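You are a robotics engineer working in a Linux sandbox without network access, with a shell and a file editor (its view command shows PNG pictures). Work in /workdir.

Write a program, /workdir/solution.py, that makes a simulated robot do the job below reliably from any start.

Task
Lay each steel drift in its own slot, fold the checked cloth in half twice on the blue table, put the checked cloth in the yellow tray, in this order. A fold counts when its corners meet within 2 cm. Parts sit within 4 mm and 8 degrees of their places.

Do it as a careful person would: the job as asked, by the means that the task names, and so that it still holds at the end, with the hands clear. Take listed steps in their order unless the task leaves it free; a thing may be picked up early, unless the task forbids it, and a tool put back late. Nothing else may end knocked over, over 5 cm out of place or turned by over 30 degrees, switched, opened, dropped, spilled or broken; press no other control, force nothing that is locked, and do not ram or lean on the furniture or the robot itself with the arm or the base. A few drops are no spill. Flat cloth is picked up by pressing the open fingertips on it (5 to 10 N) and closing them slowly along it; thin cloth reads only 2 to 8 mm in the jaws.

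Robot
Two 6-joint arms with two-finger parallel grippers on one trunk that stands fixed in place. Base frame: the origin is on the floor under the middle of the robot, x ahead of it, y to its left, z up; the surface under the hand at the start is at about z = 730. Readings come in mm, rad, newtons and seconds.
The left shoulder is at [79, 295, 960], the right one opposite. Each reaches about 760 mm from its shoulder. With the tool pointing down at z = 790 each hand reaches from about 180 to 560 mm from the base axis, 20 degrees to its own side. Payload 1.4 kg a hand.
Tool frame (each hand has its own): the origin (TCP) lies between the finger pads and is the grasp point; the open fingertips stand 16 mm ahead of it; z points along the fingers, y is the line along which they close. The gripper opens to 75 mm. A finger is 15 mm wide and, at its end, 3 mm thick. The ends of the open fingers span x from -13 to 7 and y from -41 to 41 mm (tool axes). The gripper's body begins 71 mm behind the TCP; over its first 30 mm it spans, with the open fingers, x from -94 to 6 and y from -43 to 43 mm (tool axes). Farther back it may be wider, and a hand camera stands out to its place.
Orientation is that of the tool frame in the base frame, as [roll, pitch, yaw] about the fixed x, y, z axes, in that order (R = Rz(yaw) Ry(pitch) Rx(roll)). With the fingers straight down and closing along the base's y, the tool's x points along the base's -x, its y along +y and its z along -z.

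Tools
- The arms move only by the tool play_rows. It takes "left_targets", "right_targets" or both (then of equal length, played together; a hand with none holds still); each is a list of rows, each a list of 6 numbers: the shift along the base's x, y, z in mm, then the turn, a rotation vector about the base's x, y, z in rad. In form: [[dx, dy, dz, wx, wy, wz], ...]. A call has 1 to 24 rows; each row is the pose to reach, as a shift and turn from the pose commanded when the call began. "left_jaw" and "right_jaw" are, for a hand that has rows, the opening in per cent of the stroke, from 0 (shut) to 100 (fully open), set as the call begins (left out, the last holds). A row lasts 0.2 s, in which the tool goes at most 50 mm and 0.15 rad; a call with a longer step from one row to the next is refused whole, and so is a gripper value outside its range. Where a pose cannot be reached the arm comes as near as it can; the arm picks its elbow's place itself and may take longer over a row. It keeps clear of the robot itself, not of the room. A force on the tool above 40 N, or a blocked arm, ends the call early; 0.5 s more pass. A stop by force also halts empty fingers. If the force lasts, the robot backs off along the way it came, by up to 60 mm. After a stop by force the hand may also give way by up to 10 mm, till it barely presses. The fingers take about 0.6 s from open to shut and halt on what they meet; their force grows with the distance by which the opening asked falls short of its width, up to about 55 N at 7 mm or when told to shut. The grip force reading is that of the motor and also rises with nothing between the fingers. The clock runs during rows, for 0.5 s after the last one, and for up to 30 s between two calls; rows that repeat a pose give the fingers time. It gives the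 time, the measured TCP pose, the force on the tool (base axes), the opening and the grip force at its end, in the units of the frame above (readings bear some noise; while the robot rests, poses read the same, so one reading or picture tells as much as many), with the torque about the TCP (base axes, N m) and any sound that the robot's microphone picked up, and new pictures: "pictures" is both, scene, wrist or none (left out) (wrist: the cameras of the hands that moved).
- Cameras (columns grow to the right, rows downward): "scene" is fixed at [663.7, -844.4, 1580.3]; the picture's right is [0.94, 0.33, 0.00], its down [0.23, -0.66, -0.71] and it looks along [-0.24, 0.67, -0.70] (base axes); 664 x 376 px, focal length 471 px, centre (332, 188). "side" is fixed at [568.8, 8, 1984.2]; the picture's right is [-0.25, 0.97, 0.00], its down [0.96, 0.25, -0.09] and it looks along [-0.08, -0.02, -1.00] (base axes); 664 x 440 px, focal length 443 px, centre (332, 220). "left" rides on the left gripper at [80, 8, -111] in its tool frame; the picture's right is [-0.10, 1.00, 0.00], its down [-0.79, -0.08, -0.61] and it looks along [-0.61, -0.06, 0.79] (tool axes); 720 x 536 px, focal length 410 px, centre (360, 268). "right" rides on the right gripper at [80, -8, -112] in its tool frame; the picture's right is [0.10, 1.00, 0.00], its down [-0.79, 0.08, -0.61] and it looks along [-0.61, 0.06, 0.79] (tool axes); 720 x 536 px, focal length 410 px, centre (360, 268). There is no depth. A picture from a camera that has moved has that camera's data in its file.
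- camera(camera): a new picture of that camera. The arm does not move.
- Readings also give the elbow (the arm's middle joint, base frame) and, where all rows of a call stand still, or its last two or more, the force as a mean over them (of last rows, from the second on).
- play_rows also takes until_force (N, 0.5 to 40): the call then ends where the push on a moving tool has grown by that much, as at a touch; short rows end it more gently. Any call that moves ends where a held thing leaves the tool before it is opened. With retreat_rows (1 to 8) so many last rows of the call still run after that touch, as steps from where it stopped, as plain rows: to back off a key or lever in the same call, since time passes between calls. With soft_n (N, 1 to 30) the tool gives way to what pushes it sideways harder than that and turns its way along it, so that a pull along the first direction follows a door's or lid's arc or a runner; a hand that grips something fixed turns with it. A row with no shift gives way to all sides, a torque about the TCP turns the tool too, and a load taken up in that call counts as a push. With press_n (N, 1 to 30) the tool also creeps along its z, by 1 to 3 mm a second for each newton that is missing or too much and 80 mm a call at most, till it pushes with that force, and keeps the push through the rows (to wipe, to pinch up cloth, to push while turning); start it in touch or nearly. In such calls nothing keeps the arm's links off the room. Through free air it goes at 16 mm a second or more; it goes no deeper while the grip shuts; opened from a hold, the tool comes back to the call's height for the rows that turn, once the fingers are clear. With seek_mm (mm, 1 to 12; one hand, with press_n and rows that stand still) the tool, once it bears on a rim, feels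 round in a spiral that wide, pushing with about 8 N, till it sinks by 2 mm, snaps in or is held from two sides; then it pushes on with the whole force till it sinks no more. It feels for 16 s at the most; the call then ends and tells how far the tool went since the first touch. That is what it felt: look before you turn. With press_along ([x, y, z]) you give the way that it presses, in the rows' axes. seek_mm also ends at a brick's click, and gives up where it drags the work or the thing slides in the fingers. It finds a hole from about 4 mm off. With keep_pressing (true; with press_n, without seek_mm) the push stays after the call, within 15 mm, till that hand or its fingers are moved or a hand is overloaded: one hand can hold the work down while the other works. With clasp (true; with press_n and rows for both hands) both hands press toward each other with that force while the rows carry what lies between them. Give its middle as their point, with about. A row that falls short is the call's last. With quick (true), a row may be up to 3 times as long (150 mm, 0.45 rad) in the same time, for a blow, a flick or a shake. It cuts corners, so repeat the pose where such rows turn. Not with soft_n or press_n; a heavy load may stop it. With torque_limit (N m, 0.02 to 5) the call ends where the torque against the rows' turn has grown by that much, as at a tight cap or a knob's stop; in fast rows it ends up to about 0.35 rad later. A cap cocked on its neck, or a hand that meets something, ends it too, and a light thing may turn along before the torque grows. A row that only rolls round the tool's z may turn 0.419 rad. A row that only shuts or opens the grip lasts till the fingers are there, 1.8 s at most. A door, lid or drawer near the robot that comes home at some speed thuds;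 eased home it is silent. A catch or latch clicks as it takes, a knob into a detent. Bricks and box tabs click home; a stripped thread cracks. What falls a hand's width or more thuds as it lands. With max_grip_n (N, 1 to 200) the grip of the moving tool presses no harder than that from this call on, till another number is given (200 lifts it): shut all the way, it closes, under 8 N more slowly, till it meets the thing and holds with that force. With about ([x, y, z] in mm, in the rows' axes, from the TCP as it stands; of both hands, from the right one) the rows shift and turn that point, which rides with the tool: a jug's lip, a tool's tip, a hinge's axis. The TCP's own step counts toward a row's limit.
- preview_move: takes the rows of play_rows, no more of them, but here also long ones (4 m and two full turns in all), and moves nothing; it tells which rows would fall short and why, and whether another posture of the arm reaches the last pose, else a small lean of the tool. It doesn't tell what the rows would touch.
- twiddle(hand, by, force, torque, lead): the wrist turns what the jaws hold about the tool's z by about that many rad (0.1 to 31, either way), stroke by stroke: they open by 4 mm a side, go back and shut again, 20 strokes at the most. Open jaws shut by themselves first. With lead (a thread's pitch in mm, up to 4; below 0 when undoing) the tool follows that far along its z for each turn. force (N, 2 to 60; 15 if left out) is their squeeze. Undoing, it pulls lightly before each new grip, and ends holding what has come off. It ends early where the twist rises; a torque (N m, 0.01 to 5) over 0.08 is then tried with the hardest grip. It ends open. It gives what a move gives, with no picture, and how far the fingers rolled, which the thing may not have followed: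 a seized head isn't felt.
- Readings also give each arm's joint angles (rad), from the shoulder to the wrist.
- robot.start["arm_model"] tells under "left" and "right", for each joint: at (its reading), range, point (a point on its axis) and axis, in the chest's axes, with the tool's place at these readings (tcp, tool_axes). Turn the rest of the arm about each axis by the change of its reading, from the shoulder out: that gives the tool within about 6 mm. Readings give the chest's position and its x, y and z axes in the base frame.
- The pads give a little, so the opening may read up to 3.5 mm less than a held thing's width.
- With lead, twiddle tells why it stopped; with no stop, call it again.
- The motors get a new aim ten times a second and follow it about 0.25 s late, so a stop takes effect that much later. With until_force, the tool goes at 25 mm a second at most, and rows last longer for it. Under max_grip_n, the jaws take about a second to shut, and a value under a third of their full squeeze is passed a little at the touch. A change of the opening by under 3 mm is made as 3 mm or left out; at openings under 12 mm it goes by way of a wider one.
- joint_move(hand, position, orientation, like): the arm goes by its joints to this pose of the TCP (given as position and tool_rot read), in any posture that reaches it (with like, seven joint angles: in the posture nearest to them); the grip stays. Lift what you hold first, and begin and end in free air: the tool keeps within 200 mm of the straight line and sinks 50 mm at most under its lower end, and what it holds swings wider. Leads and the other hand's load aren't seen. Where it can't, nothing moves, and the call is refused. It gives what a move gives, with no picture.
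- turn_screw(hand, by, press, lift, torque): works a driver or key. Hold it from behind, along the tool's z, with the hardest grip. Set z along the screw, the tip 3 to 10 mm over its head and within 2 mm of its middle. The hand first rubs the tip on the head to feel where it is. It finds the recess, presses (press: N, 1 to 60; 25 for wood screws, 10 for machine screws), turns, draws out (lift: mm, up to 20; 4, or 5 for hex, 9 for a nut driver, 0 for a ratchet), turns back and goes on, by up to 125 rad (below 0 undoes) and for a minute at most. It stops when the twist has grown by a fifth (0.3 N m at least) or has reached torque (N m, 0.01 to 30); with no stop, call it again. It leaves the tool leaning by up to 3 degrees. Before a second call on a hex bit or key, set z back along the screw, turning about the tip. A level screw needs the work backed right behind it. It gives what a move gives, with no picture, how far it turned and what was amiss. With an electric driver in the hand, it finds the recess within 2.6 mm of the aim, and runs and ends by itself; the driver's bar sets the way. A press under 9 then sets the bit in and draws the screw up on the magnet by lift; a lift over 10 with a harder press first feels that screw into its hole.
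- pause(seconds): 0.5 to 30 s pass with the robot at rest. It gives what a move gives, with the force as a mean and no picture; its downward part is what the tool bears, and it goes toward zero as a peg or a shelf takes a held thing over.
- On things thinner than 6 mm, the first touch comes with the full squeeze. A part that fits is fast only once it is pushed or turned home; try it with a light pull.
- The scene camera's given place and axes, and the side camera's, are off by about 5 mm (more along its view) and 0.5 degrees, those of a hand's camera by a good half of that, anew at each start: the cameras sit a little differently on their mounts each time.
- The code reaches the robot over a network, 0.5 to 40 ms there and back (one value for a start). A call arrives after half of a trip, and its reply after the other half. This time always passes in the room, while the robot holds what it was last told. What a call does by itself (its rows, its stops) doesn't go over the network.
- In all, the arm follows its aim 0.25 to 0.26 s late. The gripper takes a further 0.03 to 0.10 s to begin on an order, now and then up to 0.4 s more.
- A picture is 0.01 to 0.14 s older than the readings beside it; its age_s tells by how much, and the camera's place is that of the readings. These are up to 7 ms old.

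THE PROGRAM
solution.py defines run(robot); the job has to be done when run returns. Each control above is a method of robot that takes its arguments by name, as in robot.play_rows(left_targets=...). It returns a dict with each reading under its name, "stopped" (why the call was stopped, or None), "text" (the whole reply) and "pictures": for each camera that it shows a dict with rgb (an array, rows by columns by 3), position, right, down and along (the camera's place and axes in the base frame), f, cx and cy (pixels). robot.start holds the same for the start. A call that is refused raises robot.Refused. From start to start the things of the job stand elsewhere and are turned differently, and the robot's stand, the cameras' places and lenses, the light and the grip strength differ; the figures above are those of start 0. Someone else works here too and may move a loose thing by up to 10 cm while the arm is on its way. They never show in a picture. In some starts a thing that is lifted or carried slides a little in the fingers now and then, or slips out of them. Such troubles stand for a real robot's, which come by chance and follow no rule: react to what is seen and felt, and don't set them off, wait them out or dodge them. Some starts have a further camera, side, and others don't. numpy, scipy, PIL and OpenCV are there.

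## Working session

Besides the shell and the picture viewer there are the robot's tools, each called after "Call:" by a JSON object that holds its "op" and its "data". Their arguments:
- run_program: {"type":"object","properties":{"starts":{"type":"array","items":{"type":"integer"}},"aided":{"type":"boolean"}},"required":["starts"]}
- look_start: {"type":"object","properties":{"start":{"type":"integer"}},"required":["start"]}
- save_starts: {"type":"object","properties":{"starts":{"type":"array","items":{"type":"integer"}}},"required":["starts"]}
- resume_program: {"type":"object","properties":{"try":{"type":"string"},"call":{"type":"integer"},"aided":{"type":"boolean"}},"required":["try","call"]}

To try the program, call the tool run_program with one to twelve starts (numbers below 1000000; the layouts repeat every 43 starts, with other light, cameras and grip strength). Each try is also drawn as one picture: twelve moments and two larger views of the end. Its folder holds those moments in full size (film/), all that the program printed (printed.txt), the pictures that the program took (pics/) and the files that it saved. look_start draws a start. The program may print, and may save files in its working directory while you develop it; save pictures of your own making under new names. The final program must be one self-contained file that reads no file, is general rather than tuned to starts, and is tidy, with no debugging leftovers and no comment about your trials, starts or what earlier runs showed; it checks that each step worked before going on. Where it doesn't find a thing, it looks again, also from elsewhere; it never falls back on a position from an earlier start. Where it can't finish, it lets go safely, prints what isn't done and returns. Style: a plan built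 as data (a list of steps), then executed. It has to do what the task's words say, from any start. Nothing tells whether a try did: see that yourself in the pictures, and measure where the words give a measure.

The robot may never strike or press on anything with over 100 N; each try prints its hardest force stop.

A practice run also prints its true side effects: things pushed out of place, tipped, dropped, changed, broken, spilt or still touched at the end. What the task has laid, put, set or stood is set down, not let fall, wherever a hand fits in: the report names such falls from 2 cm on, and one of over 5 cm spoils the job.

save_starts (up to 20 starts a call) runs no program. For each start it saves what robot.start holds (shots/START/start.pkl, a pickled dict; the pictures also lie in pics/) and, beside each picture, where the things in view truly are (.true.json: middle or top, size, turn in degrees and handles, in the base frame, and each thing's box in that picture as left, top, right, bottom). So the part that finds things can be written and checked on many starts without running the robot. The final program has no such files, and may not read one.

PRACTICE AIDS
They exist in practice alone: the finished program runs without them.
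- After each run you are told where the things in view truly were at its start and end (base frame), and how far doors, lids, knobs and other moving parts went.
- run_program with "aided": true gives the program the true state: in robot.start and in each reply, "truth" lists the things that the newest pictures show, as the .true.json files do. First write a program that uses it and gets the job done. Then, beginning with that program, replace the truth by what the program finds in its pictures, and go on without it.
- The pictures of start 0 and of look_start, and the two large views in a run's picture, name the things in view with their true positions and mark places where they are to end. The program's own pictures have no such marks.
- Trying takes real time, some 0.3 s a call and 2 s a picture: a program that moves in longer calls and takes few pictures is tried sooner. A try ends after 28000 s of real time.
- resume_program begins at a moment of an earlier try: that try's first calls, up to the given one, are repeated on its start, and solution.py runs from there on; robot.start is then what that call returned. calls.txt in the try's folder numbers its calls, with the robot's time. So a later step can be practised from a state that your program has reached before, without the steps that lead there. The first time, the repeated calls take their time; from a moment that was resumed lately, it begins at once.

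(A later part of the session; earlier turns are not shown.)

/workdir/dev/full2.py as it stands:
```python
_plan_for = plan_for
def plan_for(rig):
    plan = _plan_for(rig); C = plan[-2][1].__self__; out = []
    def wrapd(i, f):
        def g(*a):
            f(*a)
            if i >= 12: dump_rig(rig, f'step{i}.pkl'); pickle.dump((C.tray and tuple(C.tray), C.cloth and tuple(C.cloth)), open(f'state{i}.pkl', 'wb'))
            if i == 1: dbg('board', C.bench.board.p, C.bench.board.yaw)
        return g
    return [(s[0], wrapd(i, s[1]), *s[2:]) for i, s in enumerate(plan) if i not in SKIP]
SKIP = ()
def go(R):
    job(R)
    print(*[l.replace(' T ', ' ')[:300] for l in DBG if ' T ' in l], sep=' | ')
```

```bash
cd /workdir && wc -l src/*.py && cat src/65_fold.py
```

```text
  230 src/10_geom.py
  124 src/20_table.py
  367 src/30_arm.py
   37 src/40_survey.py
  180 src/50_board.py
  311 src/55_drifts.py
  112 src/60_cloth.py
  411 src/65_fold.py
   45 src/90_plan.py
 1817 total


# ---------------------------------------------------------------- folding

INSET, GAP, ROOM = 22.0, 9.0, 25.0
SPAN = 60.0
STRIP_YAW = -1.3
OPEN, STRIP, PACKET = np.array([[1, 1], [0.5, 1], [0.5, 0.5]]) * CLOTH

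# How a hem is taken and laid: its thickness, the hands' tilt, their push on the table, the first squeeze, how far they
# advance as they close, the right jaw's reading with every layer in it, the height and the sideways allowance
# at which the hem is laid, and where it is patted flat.
Hem = namedtuple("Hem", "thick tilt force squeeze lead full low skew pats")
SINGLE_HEM = Hem(thick=1, tilt=0.0, force=9, squeeze=7, lead=0, full=1.0, low=3, skew=-5, pats=())
DOUBLE_HEM = Hem(thick=3, tilt=0.47, force=11, squeeze=60, lead=22, full=5.3, low=7, skew=0, pats=(18, 33))


class Track(namedtuple("Track", "start way tilt", defaults=[0.0])):
    """A line on the table, along which the fingers close; they are swung across it by tilt."""

    def point(self, along, aside=0.0):
        return self.start + along * toward(self.way) + aside * toward(self.way + np.pi / 2)

    def moved(self, along, aside=0.0, turn=0.0):
        return Track(self.point(along, aside), self.way + turn, self.tilt)

    def under(self, arm):
        """The track moved so as to start at this arm's fingertips."""
        return self._replace(start=arm.pose(TIP)[:2])

    def hand(self, arm, along, height, lean=0.0, swing=0.0, level=False):
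        """The pose with the fingertips over this point, swung along the track by lean and away from the shoulder
        by swing; if level, only across the track."""
        yaw = wrap(self.way + np.pi / 2 + 0.6 * arm.side, np.pi) - 0.6 * arm.side
        tip = at(self.point(along), TABLE + height + 6 * np.sin(self.tilt))
        away = yaw if level else heading(tip - arm.points[0])
        R = (rot(at(toward(away - np.pi / 2), 0) * swing) @ rot(at(toward(self.way - np.pi / 2), 0) * lean)
             @ hand_pose(UP, yaw, self.tilt).R)
        dip = 0 if level else abs(R[2, 1]) * arm.opening / 2
        return Pose(tip + UP * dip - R @ TIP, R)


def side_track(patch, turn, tilt=0.0):
    """The track that enters a patch at the middle of a side, heading this many quarter turns left of its yaw."""
    return Track(patch.centre, patch.yaw + turn * np.pi / 2, tilt).moved(-patch.size[turn % 2] / 2)


def under_hands(tracks):
    return {arm: track.under(arm) for arm, track in tracks.items()}


class Laundry:
    """The cloth and the tray."""

    def __init__(self, rig, bench):
        self.rig, self.bench = rig, bench
        self.tray = self.cloth = None

    @property
    def front(self):
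        """How near the robot a hem may lie."""
        return max(self.rig.table.near_corner[0] + 40, 290)

    # ---- looking

    def views(self, *looks):
        """The scene, and a look by each of these arms at its spot."""
        rig, views = self.rig, []
        for arm, spot in looks:
            views.append(rig.look_at(arm, at(spot, TABLE), FAR_FOCUS))
            rig.park(arm)
        rig.park(*rig.arms)
        scene = rig.scene()
        rig.table.add(scene)
        return [scene] + [view for view in views if view]

    def find(self, *sizes):
        """The cloth; the hands look as well unless the scene shows it in about one of these sizes."""
        table = self.rig.table
        cloth = patch_of(cloth_mask(table, *self.views()))
        if not any(resembles(cloth, size, 25) for size in sizes):
            centre = cloth.centre if cloth else table.near_corner + [230, 450]
            looks = [(arm, [max(centre[0] - 90, 330), centre[1] + 70 * arm.side]) for arm in self.rig.arms]
            cloth = patch_of(cloth_mask(table, *self.views(*looks)))
        if not cloth:
            raise Trouble("the cloth is not to be seen")
        dbg('cloth', *cloth)
        return cloth

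    def find_tray(self):
        table = self.rig.table
        tray = tray_in(table, *self.views())
        for guess in ([250, 130], [130, 130], [370, 130]):
            spot = tray.centre if tray else table.near_corner + guess
            tray = tray_in(table, *self.views((self.rig.right, spot - [35, 0])))
            dbg('tray', *(tray or ()))
            if tray and norm(tray.centre - spot) < 25:
                self.tray = tray
                return
        raise Trouble("the tray is not to be seen")

    def votes(self, view):
        """A plan view that is 1 where the picture shows cloth, and -1 where it shows anything else."""
        cloth, _, shown = cloth_marks(self.rig.table, view, TABLE + 2)
        return (shown * (2.0 * cloth - 1)).astype(np.float32)

    @staticmethod
    def corner(votes, track, side, depth=75):
        """The track moved so as to enter square to the hem, inset from the corner that the votes show
        on its left (side 1) or right; None if they show no such corner."""
        along, aside = np.meshgrid(np.arange(depth, -50, -1.0), np.arange(-110, 50.0), indexing="ij")
        fits = []
        for turn in np.arange(-0.3, 0.31, 0.015):
            frame = track.moved(0, side * INSET, turn)
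            grid = sample(votes, cell_of(frame.point(along[..., None], side * aside[..., None])))
            errors = np.maximum(grid, 0).sum() - grid.cumsum(0).cumsum(1) + 0.7 * np.hypot(along, aside)
            best = np.unravel_index(errors.argmin(), errors.shape)
            fits.append((errors[best], frame.moved(along[best] - 0.5, side * (aside[best] + 0.5 - INSET))))
        errors, found = min(fits, key=lambda fit: fit[0])
        dbg('corner', errors, found.start - track.start, found.way - track.way)
        return found if errors < 900 else None

    def far_hem(self, far, width, depth):
        """The track that enters the far hem at its middle, as the hands see it: each its own corner, if it can."""
        self.rig.stay(self.rig.arms, 1, pictures="wrist")
        votes, ends = [self.votes(arm.view(self.rig.pictures[arm.name])) for arm in self.rig.arms], []
        for side, own, other in ((-1, *votes), (1, *votes[::-1])):
            guess = far.moved(0, side * (width / 2 - INSET))
            ends.append((self.corner(np.where(own == 0, other / 2, own), guess, side, depth) or guess).start)
        found = Track(np.mean(ends, 0), heading(ends[0] - ends[1]) + np.pi / 2, far.tilt)
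        dbg('bottom', (found.start - far.start) @ rot(UP * far.way)[:2, :2] * -1, found.way - far.way, norm(ends[0] - ends[1]))
        return found

    def left_behind(self, arm, track):
        """How much of the ground where a lifted hem lay still shows cloth."""
        votes = self.votes(arm.view(self.rig.pictures[arm.name]))
        along, aside = np.meshgrid(np.arange(-26, -9.0), np.arange(-25, 26.0))
        return sample(np.maximum(votes, 0), cell_of(track.point(along[..., None], aside[..., None]))).mean()

    # ---- moving along tracks

    def poses(self, tracks, along, height, lean=0.0, level=False):
        """Each hand on its track, swung as little as its reach asks."""
        poses = {}
        for arm, track in tracks.items():
            choices = (track.hand(arm, along, height, lean, swing, level)
                       for swing in sorted(np.arange(-6, 17) / 20, key=abs))
            poses[arm] = next((pose for pose in choices if self.rig.reaches(arm, pose)), None)
            if poses[arm] is None:
                raise Trouble(f"the cloth is out of the {arm.name} arm's reach")
        return poses

    def follow(self, stops, **options):
        return self.rig.move({arm: [stop[arm] for stop in stops] for arm in stops[0]}, **options)

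    def go(self, tracks, *rows, pace=15, **options):
        return self.follow([self.poses(tracks, *row) for row in rows], pace=pace, **options)

    # ---- sliding

    def with_room(self, cloth):
        """The patch moved sideways as far as it needs to keep off the board and the tray."""
        board = self.bench.board
        rims = np.vstack([rim_of(Patch(board.p[:2], board.yaw, BOARD_SIZE, 1.0)), rim_of(self.tray)])
        shift = max(np.arange(-120.0, 121, 4), key=lambda y: min(gap_to(cloth, rims - [0, y]), ROOM) - 0.1 * abs(y))
        return cloth._replace(centre=cloth.centre + [0, shift])

    def drag(self, steps, height, force, level=False):
        """Set the fingertips on the cloth, draw them through these tracks and lift them straight off."""
        rig = self.rig
        rig.press(self.poses(steps[0], 0, height, 0, level), -force * UP)
        self.follow([self.poses(step, 0, height, 0, level) for step in steps[1:]], pace=10, hold=2, force=-force * UP)
        here = under_hands(steps[-1])
        rig.press(self.poses(here, 0, height, 0, level), -force * UP)
        self.go(here, (0, height + 18, 0, level), (0, 90, 0, level))

    def slide(self, cloth, goal, yaw, lead=0.0):
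        """Slide the cloth under the tips of both hands, which stand lead ahead of its middle."""
        steps = []
        far, near = self.rig.arms[::-1 if yaw >= 0 else 1]
        for t in np.linspace(0, 1, 7):
            there = cloth._replace(centre=cloth.centre + (goal - cloth.centre) * [np.sin(t * np.pi / 2), t],
                                   yaw=cloth.yaw + (yaw - cloth.yaw) * t)
            there = self.with_room(there) if t else there
            across = Track(there.centre, there.yaw).moved(lead)
            steps.append({near: across._replace(tilt=0.23 * abs(there.yaw)).moved(0, near.side * (110 + 3 * t)),
                          far: across.moved(0, far.side * (110 + 3 * t), far.side * np.pi / 2)})
        dbg('slide to', there.centre, there.yaw)
        self.go(steps[0], (0, 70), (0, 25), pace=25, jaw=0, max_grip_n=10)
        self.rig.settle(self.poses(steps[0], 0, 15), 2, 1)
        self.drag(steps, 3, 3)

    def twist(self, packet, goal, turn, floor=0.0):
        """Slide and turn the folded cloth under the right hand's open fingers."""
        arm = self.rig.right
        steps = [{arm: Track(packet.centre + (goal - packet.centre) * t, np.pi / 2 + 0.45 + turn * (t - 0.5))}
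                 for t in np.linspace(0, 1, 7)]
        self.rig.travel(arm, self.poses(steps[0], 0, 70, 0, True)[arm], jaw=STROKE)
        self.go(steps[0], (0, floor + 30, 0, True), (0, floor + 10, 0, True), hold=1)
        self.drag(steps, floor + 5, 2.5, True)

    def square_up(self, cloth):
        """Bring the open cloth between the board and the tray, its hem square to the robot."""
        for _ in range(3):
            place = np.array([self.front + CLOTH / 2 + 15, cloth.centre[1]])
            goal = self.with_room(cloth._replace(centre=place, yaw=0.0))
            ahead, aside = cloth.centre - goal.centre
            if abs(cloth.yaw) < 0.07 and abs(aside) < 14 and ahead > -25:
                break
            self.slide(cloth, goal.centre, 0.0, -np.clip(ahead, 0, 60))
            cloth = self.find(OPEN)
        return cloth

    def turn_strip(self, strip):
        """Turn the once folded cloth till its right end faces the robot."""
        place = np.array([self.front + 165, 20])
        for _ in range(3):
            if strip.size[0] > strip.size[1]:
                if abs(strip.yaw - np.pi / 2 - STRIP_YAW) < 0.15 and strip.centre[0] > place[0] - 18:
                    break
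                strip = strip._replace(yaw=strip.yaw - np.pi / 2, size=strip.size[::-1])
            self.slide(strip, place, STRIP_YAW)
            truth('fold1', self.rig)
            strip = self.find(STRIP[::-1])
        return strip

    # ---- folding

    def scoop(self, tracks, hem):
        """Take the hem where each track starts: one finger scrapes along the table while the other holds the cloth
        down. Returns the tracks, starting at the closed fingers, and how much cloth each hand has taken."""
        rig, arms = self.rig, self.rig.arms
        middle, height, lean = SPAN / 2 - GAP, 1 + hem.thick / 2, hem.thick / SPAN
        goals, above = (self.poses(tracks, middle, height + rise, lean, True) for rise in (0, 12))
        self.go(tracks, (middle, height + 30, lean, True), (middle, height + 12, lean, True), pace=20, hold=1, jaw=SPAN)
        rig.settle(above, 1.5, 2)
        for rows in (5, 8, 8):
            if not rig.press(goals, -hem.force * UP, rows=rows):
                break
        taken = {arm: (arm.pose(TIP)[:2] - track.start) @ toward(track.way) + SPAN / 2 for arm, track in tracks.items()}
        if hem.lead:
            rig.press(self.poses(tracks, middle + hem.lead, height, lean, True), -hem.force * UP,
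                      jaw=0, max_grip_n=hem.squeeze)
        rig.stay(arms, 12 if hem.squeeze < 8 else 6, jaw=0, max_grip_n=hem.squeeze)
        rig.press({arm: Pose(at(arm.pose.p, goal.p[2]), goal.R) for arm, goal in goals.items()}, -UP)
        rig.stay(arms, 3)
        rig.stay(arms, 3, jaw=0, max_grip_n=60)
        held = under_hands(tracks)
        self.go(held, (2, 25, lean), (8, 60, lean), pace=12, hold=1, pictures="wrist")
        return held, taken

    def take_corners(self, near, width, hem):
        """Lift the near corners. Returns what scoop does, or None if they are not both in the hands."""
        rig = self.rig
        tracks = {arm: near.moved(0, arm.side * (width / 2 - INSET)) for arm in rig.arms}
        for arm, pose in self.poses(tracks, 0, 70, 0.0, True).items():
            rig.travel(arm, pose, jaw=SPAN, max_grip_n=200)
        seen = [self.corner(self.votes(rig.look(arm)), track, arm.side) for arm, track in tracks.items()]
        if not all(seen) or abs(norm(seen[0].start - seen[1].start) + 2 * INSET - width) > 15:
            dbg('T no corners')
            return None
        held, taken = self.scoop({arm: near._replace(start=track.start) for arm, track in zip(rig.arms, seen)}, hem)
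        behind = max(self.left_behind(arm, track) for arm, track in held.items())
        dbg('T scoop', *[int(v) for v in taken.values()], 'jaws', *[arm.opening for arm in rig.arms], 'behind', behind)
        truth('lifted', rig)
        if rig.left.opening > 1 and rig.right.opening > hem.full and behind < 0.15:
            return held, taken
        self.go(held, (0, 30), (-10, 14), pace=12, hold=1)
        rig.stay(rig.arms, 5, jaw=SPAN)
        self.go(held, (-15, 35), (-10, 90))
        truth('fold1', rig)
        return None

    def carry_over(self, near, width, hem, held, taken):
        """Carry the lifted corners to just above the far ones. Returns the tracks that start there."""
        rig = self.rig
        left, right = (held[arm].start for arm in rig.arms)
        half, near = norm(left - right) / 2 + 2, near._replace(start=(left + right) / 2)

        def over(far):
            return {arm: far.moved(taken[arm] - 3 - arm.side * hem.skew * half * 2 / CLOTH, hem.skew - arm.side * half)
                    for arm in rig.arms}

        back = min((max(self.front - 30, 290) - min(left[0], right[0])) / np.cos(near.way), 15)
        self.go({arm: near.moved(0, arm.side * half) for arm in rig.arms}, (back / 2, 100), (back, 150), hold=1)
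        truth('high', rig)
        far = self.far_hem(near.moved(back + 234 - np.mean(list(taken.values())), 0, np.pi), width, 60)
        self.go(over(far), (125, 108), (92, 95), (58, 80), hold=1)
        truth('spread', rig)
        for pull in (0, 5, 9):
            if min(arm.opening for arm in rig.arms) < 1:
                raise Trouble("the cloth has slipped out of the fingers")
            far = self.far_hem(far, width, 40)
            bed = over(far)
            self.go(bed, (28 - pull, 55), (15 - pull, 40), (6 - pull, 27), (1, hem.low + 9, -0.1), pace=12, hold=1)
            rig.settle(self.poses(bed, 1, hem.low + 9, -0.1), 1.5, 2)
            truth('landed', rig)
            before, far = far, self.far_hem(far, width, 35)
            dragged = (before.start - far.start) @ toward(far.way)
            if pull == 9 or dragged < 11:
                return bed
            dbg('T dragged', dragged)
            self.go(bed, (10, 40))
            self.go(over(far), (28, 55), (50, 80), hold=1)

    def lay_hem(self, bed, hem):
        """Let the hem unroll while the near finger pins the cloth down, and pat it flat."""
        rig, low = self.rig, hem.low
        self.go(bed, (0, low, -0.1))
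        rig.press(self.poses(bed, -2, low, -0.1), -4 * UP, rows=2)
        truth('pinned', rig)
        rig.press(self.poses(bed, -2 - SPAN / 2, low + 3, -0.1), -4 * UP, rows=2, jaw=SPAN)
        rig.stay(rig.arms, 3)
        truth('opened', rig)
        here = under_hands(bed)
        rig.press(self.poses(here, 0, low, -0.1), -UP, rows=2)
        rows = [(0, low + 12, -0.1)]
        for ahead in hem.pats:
            rows += [(2 - ahead, low + 14, -0.1)] + [(-ahead, low - 2, -0.1)] * 3 + [(-ahead, low + 14, -0.1)]
        self.go(here, *rows, (rows[-1][0] - 20, low + 25), (rows[-1][0] - 20, 80), pace=12)

    def fold(self, cloth, width, hem):
        """Lay the near corners on the far ones. False if they were not taken, and the cloth is as it was."""
        near = side_track(cloth, 0, hem.tilt)
        grips = self.take_corners(near, width, hem)
        if grips:
            self.lay_hem(self.carry_over(near, width, hem, *grips), hem)
        return bool(grips)

    def check(self, size):
        """The cloth, which must now have about this size."""
        cloth = self.find(size)
        if abs(np.sort(cloth.size) - np.sort(size)).max() > 50:
            raise Trouble("the cloth does not lie folded in half")
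        return cloth

    def first_fold(self):
        for _ in range(4):
            if self.fold(self.square_up(self.find(OPEN)), CLOTH, SINGLE_HEM):
                truth('fold1', self.rig)
                self.cloth = self.check(STRIP)
                return
        raise Trouble("the cloth's hem cannot be taken up")

    def second_fold(self):
        for full in (DOUBLE_HEM.full, DOUBLE_HEM.full, 3.0, 3.0, 3.0):
            strip = self.turn_strip(self.cloth)
            if self.fold(strip, strip.size[1], DOUBLE_HEM._replace(full=full)):
                truth('fold2', self.rig)
                self.cloth = self.check(PACKET)
                return
            self.cloth = self.find(STRIP[::-1])
        raise Trouble("the folded cloth's end cannot be taken up")

    # ---- putting away

    def turn_packet(self):
        """Slide the folded cloth round till its last fold faces the tray."""
        self.find_tray()
        goal = [np.clip(self.tray.centre[0], self.front + 90, 440), self.tray.centre[1] + TRAY / 2 + 135 + CLOTH / 4]
        self.twist(self.cloth, np.array(goal), np.pi / 2 - self.cloth.yaw)
        truth('fold2', self.rig)
        self.cloth = self.check(PACKET)

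    def take_fold(self, packet):
        """Push one finger under the fold that faces the tray, close on it and lift it. True if it is held."""
        rig, arm = self.rig, self.rig.right
        way, lean, span = {arm: side_track(packet, 1)}, 0.96, 50
        ahead, rise = span / 2 * np.cos(lean), (span / 2 + 3) * np.sin(lean)
        rig.travel(arm, self.poses(way, -25, 90, 0.3, True)[arm], jaw=span, max_grip_n=200)
        self.go(way, (ahead - 25, rise + 35, lean, True), (ahead - 22, rise + 8, lean, True), hold=1)
        rig.settle(self.poses(way, ahead - 22, rise + 8, lean, True), 1.5, 2)
        rig.press(self.poses(way, ahead - 20, rise, lean, True), -2 * UP)
        self.go(way, (ahead - 18, rise + 2, lean, True), (ahead + 18, rise + 2, lean, True), pace=8, hold=2)
        rig.press(self.poses(under_hands(way), 4 - ahead, 6, lean, True), -2 * UP, jaw=0, max_grip_n=60)
        rig.stay([arm], 3)
        truth('shut', rig)
        way = under_hands(way)
        self.go(way, (0, 25, lean, True), (-5, 65, 0.8, True), pace=12, hold=1)
        truth('lifted', rig)
        if arm.opening > 1.5:
            return True
        self.go(way, (-5, 40, 0.8, True), (-20, 45, 0.8, True), (-25, 100, 0.3, True), jaw=span)
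        return False

    def lay_in_tray(self):
        """Draw the held cloth over the rim, lay it down and let go."""
        arm = self.rig.right
        bed = Track(self.tray.centre, self.tray.yaw + np.pi / 2).moved(-55)
        swung = self.poses({arm: bed}, 0, 22, 0.1)[arm].R[:2, 2] @ toward(bed.way + np.pi / 2)
        bed, rim = {arm: bed.moved(0, -60 * swung)}, TRAY / 2 + 55
        self.go(bed, (rim + 50, 75, 0.7), (rim - 25, 80, 0.7))
        self.go(bed, (60, 62, 0.45), (10, 35, 0.2), (0, 22, 0.1), pace=12, hold=1)
        truth('laid', self.rig)
        self.rig.stay([arm], 5, jaw=28)
        self.go(bed, (-6, 42, 0.05), (-8, 70), (0, 120), pace=12)

    def put_away(self):
        for _ in range(4):
            if gap_to(self.tray, [self.cloth.centre]) < 0:
                self.twist(self.cloth, self.tray.centre, 0.0, TRAY_FLOOR)
            elif self.take_fold(self.cloth):
                self.lay_in_tray()
            view = self.rig.look_at(self.rig.right, at(self.tray.centre - [35, 0], TABLE), FAR_FOCUS)
            seen = view and patch_of(cloth_mask(self.rig.table, view, z=TABLE + 14))
            dbg('T seen', *(seen or ()), 'off', (seen.centre - self.tray.centre) if seen else None)
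            self.cloth = seen if seen and gap_to(self.tray, [seen.centre]) < 0 else self.find(PACKET)
            truth('end', self.rig)
            if gap_to(self.tray, [self.cloth.centre]) < 40 - TRAY / 2:
                return
        raise Trouble("the cloth will not go into the tray")
```

```bash
cd /workdir && cat src/60_cloth.py src/90_plan.py && cat mkfinal.sh mkfull.sh
```

```text
# ---------------------------------------------------------------- the cloth

CLOTH = 317.0
TRAY, TRAY_RIM, TRAY_FLOOR = 222.0, 30.0, 4.0


def plan_colours(table, view, z=TABLE + 1):
    """The picture as a plan view, in log colours measured from those of the bare table, and where it shows anything."""
    points = PLAN_VIEW + np.float32([0, 0, z - TABLE])
    colours, shown = sample(view.log, view.project(points)), view.shows(points)
    shown &= view.pose.p[2] - z > 0.4 * norm(points - view.pose.p)
    bare = shown & (table.weight > 0)
    usual = np.percentile(warmth(colours[bare]), 50) if bare.any() else 0
    bare &= warmth(colours) <= usual + 0.3
    colours = colours - np.median(colours[bare if bare.any() else shown], 0)
    return np.moveaxis(colours * shown[..., None], 2, 0), shown & (colours.max(2) > -0.55)


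def largest(mask, worth):
    count, labels = cv2.connectedComponents(mask.astype(np.uint8))
    sums = np.bincount(labels.ravel(), (worth * mask).ravel(), count)
    return (labels == sums.argmax()) & (sums.max() > 0)


def cloth_marks(table, view, z=TABLE + 1):
    """Where a picture shows cloth colours, where red checks, and where anything but the dark hands."""
    (red, green, blue), shown = plan_colours(table, view, z)
    checks = red - green > 0.38
    bright = cv2.morphologyEx((2 * red - 2 * green + blue > 0.36).astype(np.uint8), cv2.MORPH_OPEN, disk(1))
    mask = cv2.morphologyEx((bright | checks) & table.holds(PLAN_VIEW, -5), cv2.MORPH_CLOSE, disk(5))
    mask = cv2.morphologyEx(mask, cv2.MORPH_OPEN, disk(2))
    return mask > 0, checks, shown


def cloth_mask(table, *views, z=TABLE + 1):
    """The ground that the cloth covers: some picture shows cloth there, and none shows anything else."""
    cloth, checks, shown = np.moveaxis([cloth_marks(table, view, z) for view in views], 1, 0)
    mask = cloth.any(0) & ~(shown & ~cloth).any(0)
    return largest(cv2.morphologyEx(mask.astype(np.uint8), cv2.MORPH_OPEN, disk(3)), checks.any(0))


def outline_of(mask):
    contours = cv2.findContours(mask.astype(np.uint8), cv2.RETR_EXTERNAL, cv2.CHAIN_APPROX_NONE)[0]
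    return point_of(max(contours, key=len)[:, 0])


def four_corners(outline):
    """Corners of a four-sided outline: near right, far right, far left, near left."""
    box = cv2.boxPoints(cv2.minAreaRect(outline.astype(np.float32))).astype(float)
    box = box[np.argsort(np.arctan2(*(box - box.mean(0)).T[::-1]))]
    box = np.roll(box, -unit(np.roll(box, -1, 0) - box)[:, 0].argmax(), 0)
    lines = []
    for a, b in zip(box, np.roll(box, -1, 0)):
        along = unit(b - a)
        out = np.array([along[1], -along[0]])
        t, depth = (outline - a) @ along / norm(b - a), (a - outline) @ out
        side = np.vstack([outline[(abs(t - 0.5) < 0.4) & (depth < 35)], a, b])
        vx, vy, x, y = cv2.fitLine(side.astype(np.float32), cv2.DIST_HUBER, 0, 0.01, 0.01).ravel()
        lines.append([-vy, vx, vx * y - vy * x])
    lines = np.array(lines)
    corners = np.array([np.linalg.lstsq(lines[[i - 1, i], :2], lines[[i - 1, i], 2], rcond=None)[0] for i in range(4)])
    return corners if norm(corners - box).max() < 50 else box


Patch = namedtuple("Patch", "centre yaw size filling")


def patch_of(mask):
    """The rectangle that a mask shows, or None; its yaw is within 45 degrees of straight ahead."""
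    if mask.sum() * CELL ** 2 < 5000:
        return None
    c = four_corners(outline_of(mask))
    ahead, left = (c[1] - c[0] + c[2] - c[3]) / 2, (c[3] - c[0] + c[2] - c[1]) / 2
    yaw = heading(unit(ahead) * norm(ahead) + [left[1], -left[0]])
    return Patch(c.mean(0), yaw, np.array([norm(ahead), norm(left)]), mask.sum() * CELL ** 2 / norm(ahead) / norm(left))


def resembles(patch, size, within):
    return bool(patch) and abs(patch.size - size).max() < within and patch.filling > 0.9


def plan_points(patch, points):
    return flat_pose(at(patch.centre, 0), patch.yaw)(np.c_[points, np.zeros(len(points))])[:, :2]


def gap_to(patch, points):
    """How far the nearest of these points lies outside the rectangle."""
    local = (np.asarray(points)[:, :2] - patch.centre) @ rot(UP * patch.yaw)[:2, :2]
    return (abs(local) - patch.size / 2).max(1).min()


def rim_of(patch):
    corners = np.array([[-1, -1], [1, -1], [1, 1], [-1, 1], [-1, -1]]) * patch.size / 2
    return plan_points(patch, np.vstack([np.linspace(a, b, 20) for a, b in zip(corners, corners[1:])]))


def tray_in(table, scene, *views):
    """The square that fits the yellow in these pictures best, or None. The scene counts least: furniture may hide the tray."""
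    votes = 0.0
    for view in (scene,) + views:
        (_, green, blue), shown = plan_colours(table, view, TABLE + TRAY_RIM)
        yellow = cv2.morphologyEx((green - blue > 0.55).astype(np.uint8), cv2.MORPH_CLOSE, disk(3)) > 0
        votes = votes + np.where(yellow, *([0.5, -0.1] if view is scene else [1, -1])) * shown * table.holds(PLAN_VIEW, -20)
    offsets, fits = np.dstack(np.meshgrid(*[np.arange(-450, 450, CELL)] * 2)), []
    for yaw in np.arange(-0.78, 0.78, 0.02):
        points = table.near_corner + [290, 200] + offsets @ rot(UP * yaw)[:2, :2].T
        score = cv2.blur(sample(np.float32(votes), cell_of(points)), (round(TRAY / CELL),) * 2)
        fits.append(Patch(points.reshape(-1, 2)[score.argmax()], yaw, np.array([TRAY, TRAY]), score.max()))
    tray = max(fits, key=lambda fit: fit.filling)
    return tray if tray.filling > 0.05 else None


# ---------------------------------------------------------------- the job

def plan_for(rig):
    """The steps of the job: what each achieves, what does it, and with what."""
    bench = Workbench(rig)
    laundry = Laundry(rig, bench)
    return [
        ("locate the hands on the table", calibrate, rig),
        ("find the board with the slots", bench.find_board),
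        *[(f"lay the {drift.name} drift if it lies handy", bench.lay, drift, False) for drift in DRIFTS[::-1]],
        *[(f"see the {drift.name} drift into its slot", bench.lay, drift, True) for drift in DRIFTS[::-1]],
        ("find the tray", laundry.find_tray),
        ("fold the cloth once", laundry.first_fold),
        ("fold the cloth again", laundry.second_fold),
        ("turn the folded cloth to the tray", laundry.turn_packet),
        ("put the cloth in the tray", laundry.put_away),
        ("take the hands clear", rig.park, *rig.arms),
    ]


def give_up(rig):
    """Set down whatever the hands hold and take them clear, as far as that can be done."""
    for action, arm in itertools.product((rig.put_down, rig.park), rig.arms):
        try:
            action(arm)
        except (Trouble, rig.robot.Refused) as error:
            print(f"The {arm.name} hand stays where it is: {error}.")


def run(robot):
    rig = Rig(robot)
    plan = plan_for(rig)
    for index, (aim, action, *arguments) in enumerate(plan):
        try:
            action(*arguments)
            dbg('step', index, aim)
        except Exception as error:
            dbg('T FAILED', repr(error), traceback.format_exc())
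            print(f"Could not {aim}: {error}.")
            give_up(rig)
            print("Not done:", "; ".join(step[0] for step in plan[index:]))
            return
    print("The drifts lie in their slots, and the folded cloth lies in the tray.")
#!/bin/bash
cd /workdir; cat src/[1-9]*.py | grep -vE '^\s*(dbg|truth)\(' > solution.py; python3 -m py_compile solution.py; grep -nE 'dbg|truth|REC\b|X\[' solution.py; python3 -m pyflakes solution.py 2>/dev/null
#!/bin/bash
# development build: final code with its hooks
cd /workdir; cat src/[1-9]*.py dev/full.py dev/rec.py dev/full2.py $1 > solution.py; python3 -m py_compile solution.py
```

```bash
cd /workdir && cat src/30_arm.py && cat dev/full.py dev/full2.py && ls runs | tail -12
```

```text
# ---------------------------------------------------------------- the arms

STROKE = 75.0
TIP = np.array([0.0, 0.0, 16.0])
FINGER = np.array([[-49.3, 1.89, -34.87], [-5.2, -0.4, 15.4], [5.42, 0.43, 15.76], [6.21, 2.39, 15.83],
                   [6.49, 7.14, -11.96], [7.23, 23.52, -52.97], [4.9, 23.6, -61.3]])
HAND = np.array([[x, y, z] for y in (-1, 1) for x, y, z in (
    (0, 42 * y, 16), (5, 55 * y, -58), (-94, 46 * y, -71), (-94, 46 * y, -110), (100, 32 * y, -100),
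    (100, 32 * y, -135), (-85, 38 * y, -200), (-5, 38 * y, -200))])
JOINTS = [0, 1, 3, 4, 5, 6]
JOINT_PLAY = np.array([0.003, 0.011, 0.006, 0.004, 0.004, 0.004])
WIGGLE = np.array([0.5, 1.2, -1.2, 0.7, 0.7, 0.7])
JOINT_STIFFNESS = np.array([75.0, 75.0, 75.0, 15.0, 15.0, 15.0]) * 1000


def hand_pose(p, yaw=0.0, tilt=0.0):
    """Fingers down, closing across the heading yaw, their tips swung along it by tilt."""
    return Pose(p, rot(UP * yaw) @ rot([0, -tilt, 0]) @ np.diag([-1.0, 1.0, -1.0]))


def tips_at(p, yaw=0.0, tilt=0.0):
    pose = hand_pose(p, yaw, tilt)
    return pose.shifted(-pose.R @ TIP)


PARKED = {"left": hand_pose([250, 340, 930]), "right": hand_pose([205, -275, 930], 1.35)}


def finger(side, opening):
    return (FINGER + [0, opening / 2, 0]) * [1, side, 1]


def cross_matrix(v):
    return np.array([[0, -v[2], v[1]], [v[2], 0, -v[0]], [-v[1], v[0], 0]])


class Arm:
    """One arm. Its poses are true ones, in the table's frame: the readings are corrected
    by a model of the joints' errors that is learnt from the hand camera's pictures."""

    def __init__(self, name, start):
        self.name, self.side = name, 1 if name == "left" else -1
        model = start["arm_model"][name]
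        chest = Pose(start["chest position"], np.array(start["chest axes"]).T)
        self.rest, self.limits = np.array(model["at"])[JOINTS], np.array(model["range"])[JOINTS].T
        self.points, self.axes = chest(model["point"])[JOINTS], unit(np.array(model["axis"])[JOINTS] @ chest.R.T)
        u, _, vt = np.linalg.svd(np.array(model["tool_axes"]).T)
        self.tool = chest * Pose(model["tcp"], u @ vt)
        self.fixes, self.finger_fits, self.load = [], [], 0.0
        self.learn()
        self.take(start)
        self.aim, self.aim_known = self.read, True
        self.drawn_mount = self.mount = self.read.inv() * View(start["pictures"][name]).pose

    def take(self, reply):
        self.read = Pose(reply[self.name + "_position"],
                         Rotation.from_euler("xyz", reply[self.name + "_tool_rot"]).as_matrix())
        self.q = self.solve(self.read, np.array(reply[self.name + "_joint angles"])[JOINTS])[0]
        self.opening = reply[self.name + "_gripper_width"]
        self.force = np.array(reply[self.name + "_ft_force"])

    def forward(self, q):
        """The tool's pose as it would be read, and its Jacobian."""
        link, points, axes = Pose(np.zeros(3), np.eye(3)), [], []
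        for point, axis, angle in zip(self.points, self.axes, q - self.rest):
            points.append(link(point))
            axes.append(link.R @ axis)
            turn = rot(axis * angle)
            link = link * Pose(point - turn @ point, turn)
        tool = link * self.tool
        return tool, np.vstack([np.cross(axes, tool.p - points).T, np.transpose(axes)])

    def solve(self, pose, q, correct=False):
        scale = np.array([1, 1, 1, 200, 200, 200])
        for _ in range(25):
            tool, jac = self.forward(q)
            miss = (tool.moved(self.error(q)) if correct else tool).step_to(pose) * scale
            if norm(miss) < 0.03:
                break
            jac = jac * scale[:, None]
            step = np.linalg.solve(jac.T @ jac + 30 * np.eye(6), jac.T @ miss)
            q = q + step * min(1, 0.5 / abs(step).max())
            q[2] = max(q[2], 0.1)
        return q, norm(miss)

    def joints_for(self, pose, bend=0.3):
        """Joint readings that truly give this pose, or None if it is out of reach."""
        swing = heading(pose.p - self.points[0])
        twist = wrap(swing - heading(pose.R[:, 1]) + np.pi / 2)
        guess = np.array([-self.side * swing, 0.7, 1.3, 1.1, np.pi / 2, -self.side * twist])
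        q, miss = self.solve(pose, guess, True)
        inside = (q > self.limits[0] + 0.05).all() and (q < self.limits[1] - 0.05).all()
        return q if miss < 1 and inside and q[2] > bend and self.gap_to_body(q) > min(20 + 45 * bend, 34) else None

    def gap_to_body(self, q):
        """How far camera and gripper keep off the arm's own foot and the beam that it stands on."""
        points = [[ahead, across, back] for across in (-38, 38) for ahead, back in ((0, 10), (0, -50), (0, -110), (-66, -66))]
        x, y, z = self.forward(q)[0](points + [[80, 8 * self.side, -111]]).T
        beam = np.hypot(np.maximum(x - 160, 0), np.maximum(abs(z - 815) - 20, 0))
        foot = np.hypot(x - self.points[0][0], y - self.points[0][1]) - 65 + np.maximum(z - 1000, 0)
        return min(beam.min(), foot.min())

    def bend(self, q, force):
        """How much farther the soft joints must be told to go for the tool to push with this force."""
        return self.forward(q)[1][:3].T @ (force + UP * self.load) / JOINT_STIFFNESS

    def error_terms(self, q):
        """Unit causes of error: those that hold everywhere, and those near this posture only."""
        tool, jac = self.forward(q)
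        frame = np.eye(6)
        frame[:3, 3:] = -cross_matrix(tool.p - [500, 0, TABLE])
        growth = np.r_[tool.p - [500, 0, TABLE], 0, 0, 0][:, None]
        return np.hstack([0.04 * jac, 0.04 * jac * jac[2] / 500, frame * [12, 12, 3, 0.006, 0.006, 0.012],
                          0.01 * growth, np.kron(np.diag([2, 0.006]), tool.R)]), 0.003 * jac

    @staticmethod
    def nearness(a, b):
        return np.exp(-((a[:, None] - b[None]) ** 2).sum(2) / 0.6)

    def learn(self):
        """Fit the errors to the pictures so far, as a Gaussian process."""
        fixes = self.fixes[:8] + self.fixes[8:][-24:]
        self.known = np.array([q for q, _, _ in fixes]).reshape(-1, 6)
        self.wide, self.near = np.zeros((0, 25)), np.zeros((0, 6))
        errors, noise = np.zeros((len(fixes), 6)), np.zeros((6 * len(fixes),) * 2)
        for i, (q, camera, covariance) in enumerate(fixes):
            wide, near = self.error_terms(q)
            self.wide, self.near = np.vstack([self.wide, wide]), np.vstack([self.near, near])
            tool = camera * self.mount.inv()
            errors[i] = self.forward(q)[0].step_to(tool)
            lever = np.eye(6)
            lever[:3, 3:] = -cross_matrix(tool.p - camera.p)
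            noise[6 * i:6 * i + 6, 6 * i:6 * i + 6] = (4 * lever @ covariance @ lever.T
                                                       + np.diag([0.4] * 3 + [0.0015] * 3) ** 2)
        local = np.kron(self.nearness(self.known, self.known), np.ones((6, 6))) * (self.near @ self.near.T)
        self.weights = np.linalg.solve(self.wide @ self.wide.T + local + noise, errors.ravel())

    def error(self, q):
        wide, near = self.error_terms(q)
        local = np.repeat(self.nearness(q[None], self.known)[0], 6) * self.weights
        return wide @ (self.wide.T @ self.weights) + near @ (self.near.T @ local)

    @property
    def pose(self):
        return self.read.moved(self.error(self.q))

    def view(self, picture):
        """This hand's picture, with the gripper marked as hidden."""
        view = View(picture).seen_from(self.mount)
        for side in (-1, 1):
            fill(view.hidden, view.project(np.vstack([finger(side, self.opening),
                                                      [[-45, side * (self.opening / 2 + 30), -62]]])))
        fill(view.hidden, view.project([[x, y, z] for x, z in ((7, -66), (-60, -37), (7, -100))
                                        for y in (-75, 75)]))
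        view.hidden = cv2.dilate(view.hidden, disk(4))
        return view.seen_from(self.pose * self.mount)

    def find_mount(self, view):
        """Find how the camera sits on the hand, from the outline of the open fingers."""
        edges, polarity = [], []
        for side in (-1, 1):
            corners = finger(side, self.opening)
            for a, b, count in zip(corners, corners[1:], (4, 1, 1, 3, 4)):
                edges += list(pieces(a, b, norm(b - a) / count))
                polarity += [-side] * count
        edges = np.array(edges)

        def mount(x):
            return self.drawn_mount * Pose(x[:3], rot(x[3:]))

        step, _, _, found = fit_edges(view, lambda x: (edges, np.array(polarity)),
                                      lambda x, e: view.seen_from(mount(x)).project(e),
                                      [2.5, 2.5, 6] + [0.005] * 3)
        if np.percentile(found, 25) > 0.4:
            self.finger_fits.append(step)
            self.mount = mount(np.median(self.finger_fits, axis=0))


class Rig:
    """The robot: moves its arms in true coordinates and takes located pictures."""

    def __init__(self, robot):
        self.robot = robot
        self.left, self.right = self.arms = [Arm(name, robot.start) for name in ("left", "right")]
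        self.table, self.pictures = None, {}

    def play(self, paths, jaw=None, **options):
        """Play poses (as read) for each arm, leaving out any that it falls short of. Returns why it stopped, or None."""
        count = max(len(path) for path in paths.values())
        queue = [{arm: path[min(i, len(path) - 1)] for arm, path in paths.items()} for i in range(count)]
        skip = 1
        while queue:
            steps = {arm: arm.aim.step_to(pose) for arm, pose in queue[0].items()}
            longest = max(max(norm(step[:3]) / 48, norm(step[3:]) / 0.145) for step in steps.values())
            parts = int(longest / (3 if options.get("quick") else 1)) + 1
            rows = [{arm: arm.aim.moved(step * k / parts) for arm, step in steps.items()} for k in range(1, parts)]
            bridge = len(rows)
            rows = (rows + queue)[:24]
            call = {}
            for arm in paths:
                call[arm.name + "_targets"] = [arm.aim.step_to(row[arm]).tolist() for row in rows]
                arm.aim = rows[-1][arm]
                if jaw is not None:
                    call[arm.name + "_jaw"] = float(np.clip(100 * jaw / STROKE, 0, 100))
            reply = self.robot.play_rows(**call, **options)
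            self.pictures = reply["pictures"]
            short = re.search(r"out of reach.*?row (\d+)", reply["text"])
            for arm in self.arms:
                arm.take(reply)
                if reply["stopped"] or short:
                    arm.aim, arm.aim_known = arm.read if arm in paths else arm.aim, False
            if reply["stopped"]:
                return reply["stopped"]
            queue = queue[max((int(short[1]) if short else len(rows)) - bridge, skip):]
            skip = 2 * skip if short else 1
        return None

    def move(self, goals, pace=35.0, hold=0, force=0.0, **options):
        """Take each arm through its list of true poses, all in step, at pace mm a row, pushing with force."""
        stops = {}
        for arm, poses in goals.items():
            joints = [arm.joints_for(pose, 0.15) for pose in poses]
            if any(q is None for q in joints):
                raise Trouble(f"a pose is out of the {arm.name} arm's reach")
            stops[arm] = [arm.solve(arm.aim, arm.q)[0]]
            lag = stops[arm][0] - arm.q - arm.bend(arm.q, force)
            for before, q in zip([arm.q] + joints, joints):
                way = np.sign(q - before)
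                keep = (abs(q - before) < 0.0015) | ((abs(q - before) < 0.05) & (lag * way > JOINT_PLAY))
                lag = np.where(keep, lag, way * JOINT_PLAY)
                stops[arm].append(q + lag + arm.bend(q, force))
        paths = {arm: [] for arm in goals}
        for leg in range(len(stops[arm]) - 1):
            def between(arm, t):
                return arm.forward(stops[arm][leg] * (1 - t) + stops[arm][leg + 1] * t)[0]

            count = 1
            for arm in goals:
                poses = [between(arm, t) for t in np.linspace(0, 1, 5)]
                steps = np.array([a.step_to(b) for a, b in zip(poses, poses[1:])])
                count = max(count, 4 * norm(steps[:, :3]).max() / pace, 4 * norm(steps[:, 3:]).max() / max(0.13, pace / 380))
            for arm in goals:
                paths[arm] += [between(arm, t) for t in np.linspace(0, 1, int(np.ceil(count)) + 1)[1:]]
        return self.play({arm: path + path[-1:] * hold for arm, path in paths.items()}, **options)

    def press(self, goals, force, rows=4, **options):
        """Push at these poses with this force: a vector, or one for each arm."""
        paths, forces = {}, force if isinstance(force, dict) else dict.fromkeys(goals, force)
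        for arm, pose in goals.items():
            force = forces[arm]
            q = arm.joints_for(pose, 0.15)
            if q is None:
                raise Trouble(f"a pose is out of the {arm.name} arm's reach")
            friction = JOINT_PLAY * np.clip((arm.bend(q, force) - arm.bend(q, 0)) / 0.01, -1, 1)
            start, end = arm.solve(arm.aim, arm.q)[0], q + arm.bend(q, force) + friction
            paths[arm] = [arm.forward(start + (end - start) * t)[0] for t in np.arange(1, rows + 1) / rows]
        return self.play({arm: path + path[-1:] for arm, path in paths.items()}, **options)

    def overhang(self, pose):
        """How far the hand at this pose is too near the far wall and the left one."""
        return np.maximum(pose(HAND)[:, :2].max(0) - self.table.far_corner + [22, 18], 0)

    def reaches(self, arm, *poses, bend=0.55):
        return all(not self.overhang(pose).any() and arm.joints_for(pose, bend) is not None for pose in poses)

    def way(self, arm, start, a, goal):
        """Poses from start (joints a) to goal that keep the fingers near the straight line and the hand off the walls."""
        b = arm.joints_for(goal, 0.15)
        if b is None:
            raise Trouble(f"a pose is out of the {arm.name} arm's reach")
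        poses = []
        for t in np.linspace(0, 1, int(max(norm(goal.p - start.p) / 60, abs(b - a).max() / 0.35)) + 2)[1:-1]:
            q = a + (b - a) * t
            swung = arm.forward(q)[0].moved(arm.error(q))
            straight = Pose(start.p + (goal.p - start.p) * t, swung.R)
            choices = [straight, Pose(at(swung.p, straight.p[2]), swung.R)]
            choices += [straight.shifted([out, 0, 0]) for out in (20, 40, 60, 90)]
            choices = [pose.shifted(-at(self.overhang(pose), 0)) for pose in choices]
            poses += [pose for pose in choices if arm.joints_for(pose, 0.2) is not None][:1]
        return poses + [goal], b

    def travel(self, arm, *stops, **options):
        poses, q = [arm.pose], arm.q
        for stop in stops:
            leg, q = self.way(arm, poses[-1], q, stop)
            poses += leg
        return self.move({arm: poses[1:]}, **options)

    def settle(self, goals, within=1.0, tries=3):
        """Work against the joints' friction till each arm is at its goal."""
        for _ in range(tries):
            misses = {arm: arm.pose.step_to(goal) for arm, goal in goals.items()}
            off = {arm: [goals[arm]] for arm, miss in misses.items()
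                   if norm(miss[:3]) > within or norm(miss[3:]) > 0.01 * within}
            if not off:
                return
            self.move(off, hold=1)

    def stay(self, arms, rows, **options):
        return self.play({arm: [arm.aim] * rows for arm in arms}, **options)

    def find_aim(self, *arms):
        """A stop leaves an arm commanded to some pose near its reading: come to that from both sides to learn it."""
        arms, readings = [arm for arm in arms if not arm.aim_known], []
        for way in (0.03, -0.03) * bool(arms):
            self.play({arm: [arm.forward(arm.solve(arm.aim, arm.q)[0] + way * WIGGLE)[0]] * 2 + [arm.aim] * 3 for arm in arms})
            readings.append([arm.q for arm in arms])
        for arm, joints in zip(arms, zip(*readings)):
            dbg('aim', arm.name, arm.aim.step_to(arm.forward(np.mean(joints, 0))[0]) * DEG)
            arm.aim, arm.aim_known = arm.forward(np.mean(joints, 0))[0], True

    def put_down(self, arm):
        """Lower whatever this hand holds till it rests, let go and rise."""
        if 1 < arm.opening < 25:
            depth = max(arm.pose(TIP)[2] - TABLE - 2, 1)
            self.play({arm: [arm.aim.shifted(-UP * down) for down in np.linspace(0, depth, int(depth / 10) + 2)[1:]]},
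                      until_force=12)
            arm.load = 0.0
            self.stay([arm], 4, jaw=35)
            self.play({arm: [arm.aim.shifted(UP * rise) for rise in (15, 35, 60)]})

    def park(self, *arms):
        self.move({arm: [PARKED[arm.name]] for arm in arms})
        self.find_aim(*arms)

    def scene(self):
        view = View(self.robot.camera(camera="scene")["pictures"]["scene"])
        return view.seen_from(self.table.eye) if self.table else view

    def snap(self, arm):
        self.stay([arm], 1, pictures="wrist")
        return arm.view(self.pictures[arm.name])

    def look(self, arm):
        """A picture of this hand's camera, located against the table where that shows."""
        view = self.snap(arm)
        if arm.opening > 70 and len(arm.finger_fits) < 5:
            arm.find_mount(view)
            view = arm.view(self.pictures[arm.name])
        return self.place(arm, arm.q, view)

    def look_at(self, arm, target, focus, yaws=(0.0, -0.5, 0.5, -1.0, 1.0)):
        """Look with the target at the point focus of the tool's frame. None if no such pose is in reach."""
        for tilts in ((0.1, 0.0, 0.2, -0.1), (0.3, -0.2, 0.4, -0.3, 0.5)):
            for yaw in yaws:
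                for tilt in tilts:
                    pose = hand_pose(target, yaw, tilt)
                    pose = pose.shifted(-pose.R @ focus)
                    if self.reaches(arm, pose):
                        self.travel(arm, pose, jaw=STROKE)
                        self.find_aim(arm)
                        return self.look(arm)
        return None

    def place(self, arm, q, view):
        rough = len(arm.fixes) < 3
        fix = self.table.locate(view, [30] * 3 + [0.08] * 3 if rough else [6] * 3 + [0.02] * 3)
        if rough and fix and fix.agreement < 0.9:
            fix = self.table.locate(view.seen_from(fix.pose), [30] * 3 + [0.08] * 3)
        view.fix = fix if fix and fix.agreement > 0.82 else None
        if view.fix:
            arm.fixes.append((q, fix.pose, fix.covariance))
            arm.learn()
            view.pose = arm.forward(q)[0].moved(arm.error(q)) * arm.mount
        return view
import traceback
job = run
_plan_for = plan_for
def plan_for(rig):
    plan = _plan_for(rig); C = plan[-2][1].__self__; out = []
    def wrapd(i, f):
        def g(*a):
            f(*a)
            if i >= 12: dump_rig(rig, f'step{i}.pkl'); pickle.dump((C.tray and tuple(C.tray), C.cloth and tuple(C.cloth)), open(f'state{i}.pkl', 'wb'))
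            if i == 1: dbg('board', C.bench.board.p, C.bench.board.yaw)
        return g
    return [(s[0], wrapd(i, s[1]), *s[2:]) for i, s in enumerate(plan) if i not in SKIP]
SKIP = ()
def go(R):
    job(R)
    print(*[l.replace(' T ', ' ')[:300] for l in DBG if ' T ' in l], sep=' | ')
102_start3
102_start4
102_start7
102_start9
103_start10
103_start11
103_start14
103_start16
103_start18
103_start20
103_start5
103_start6
```

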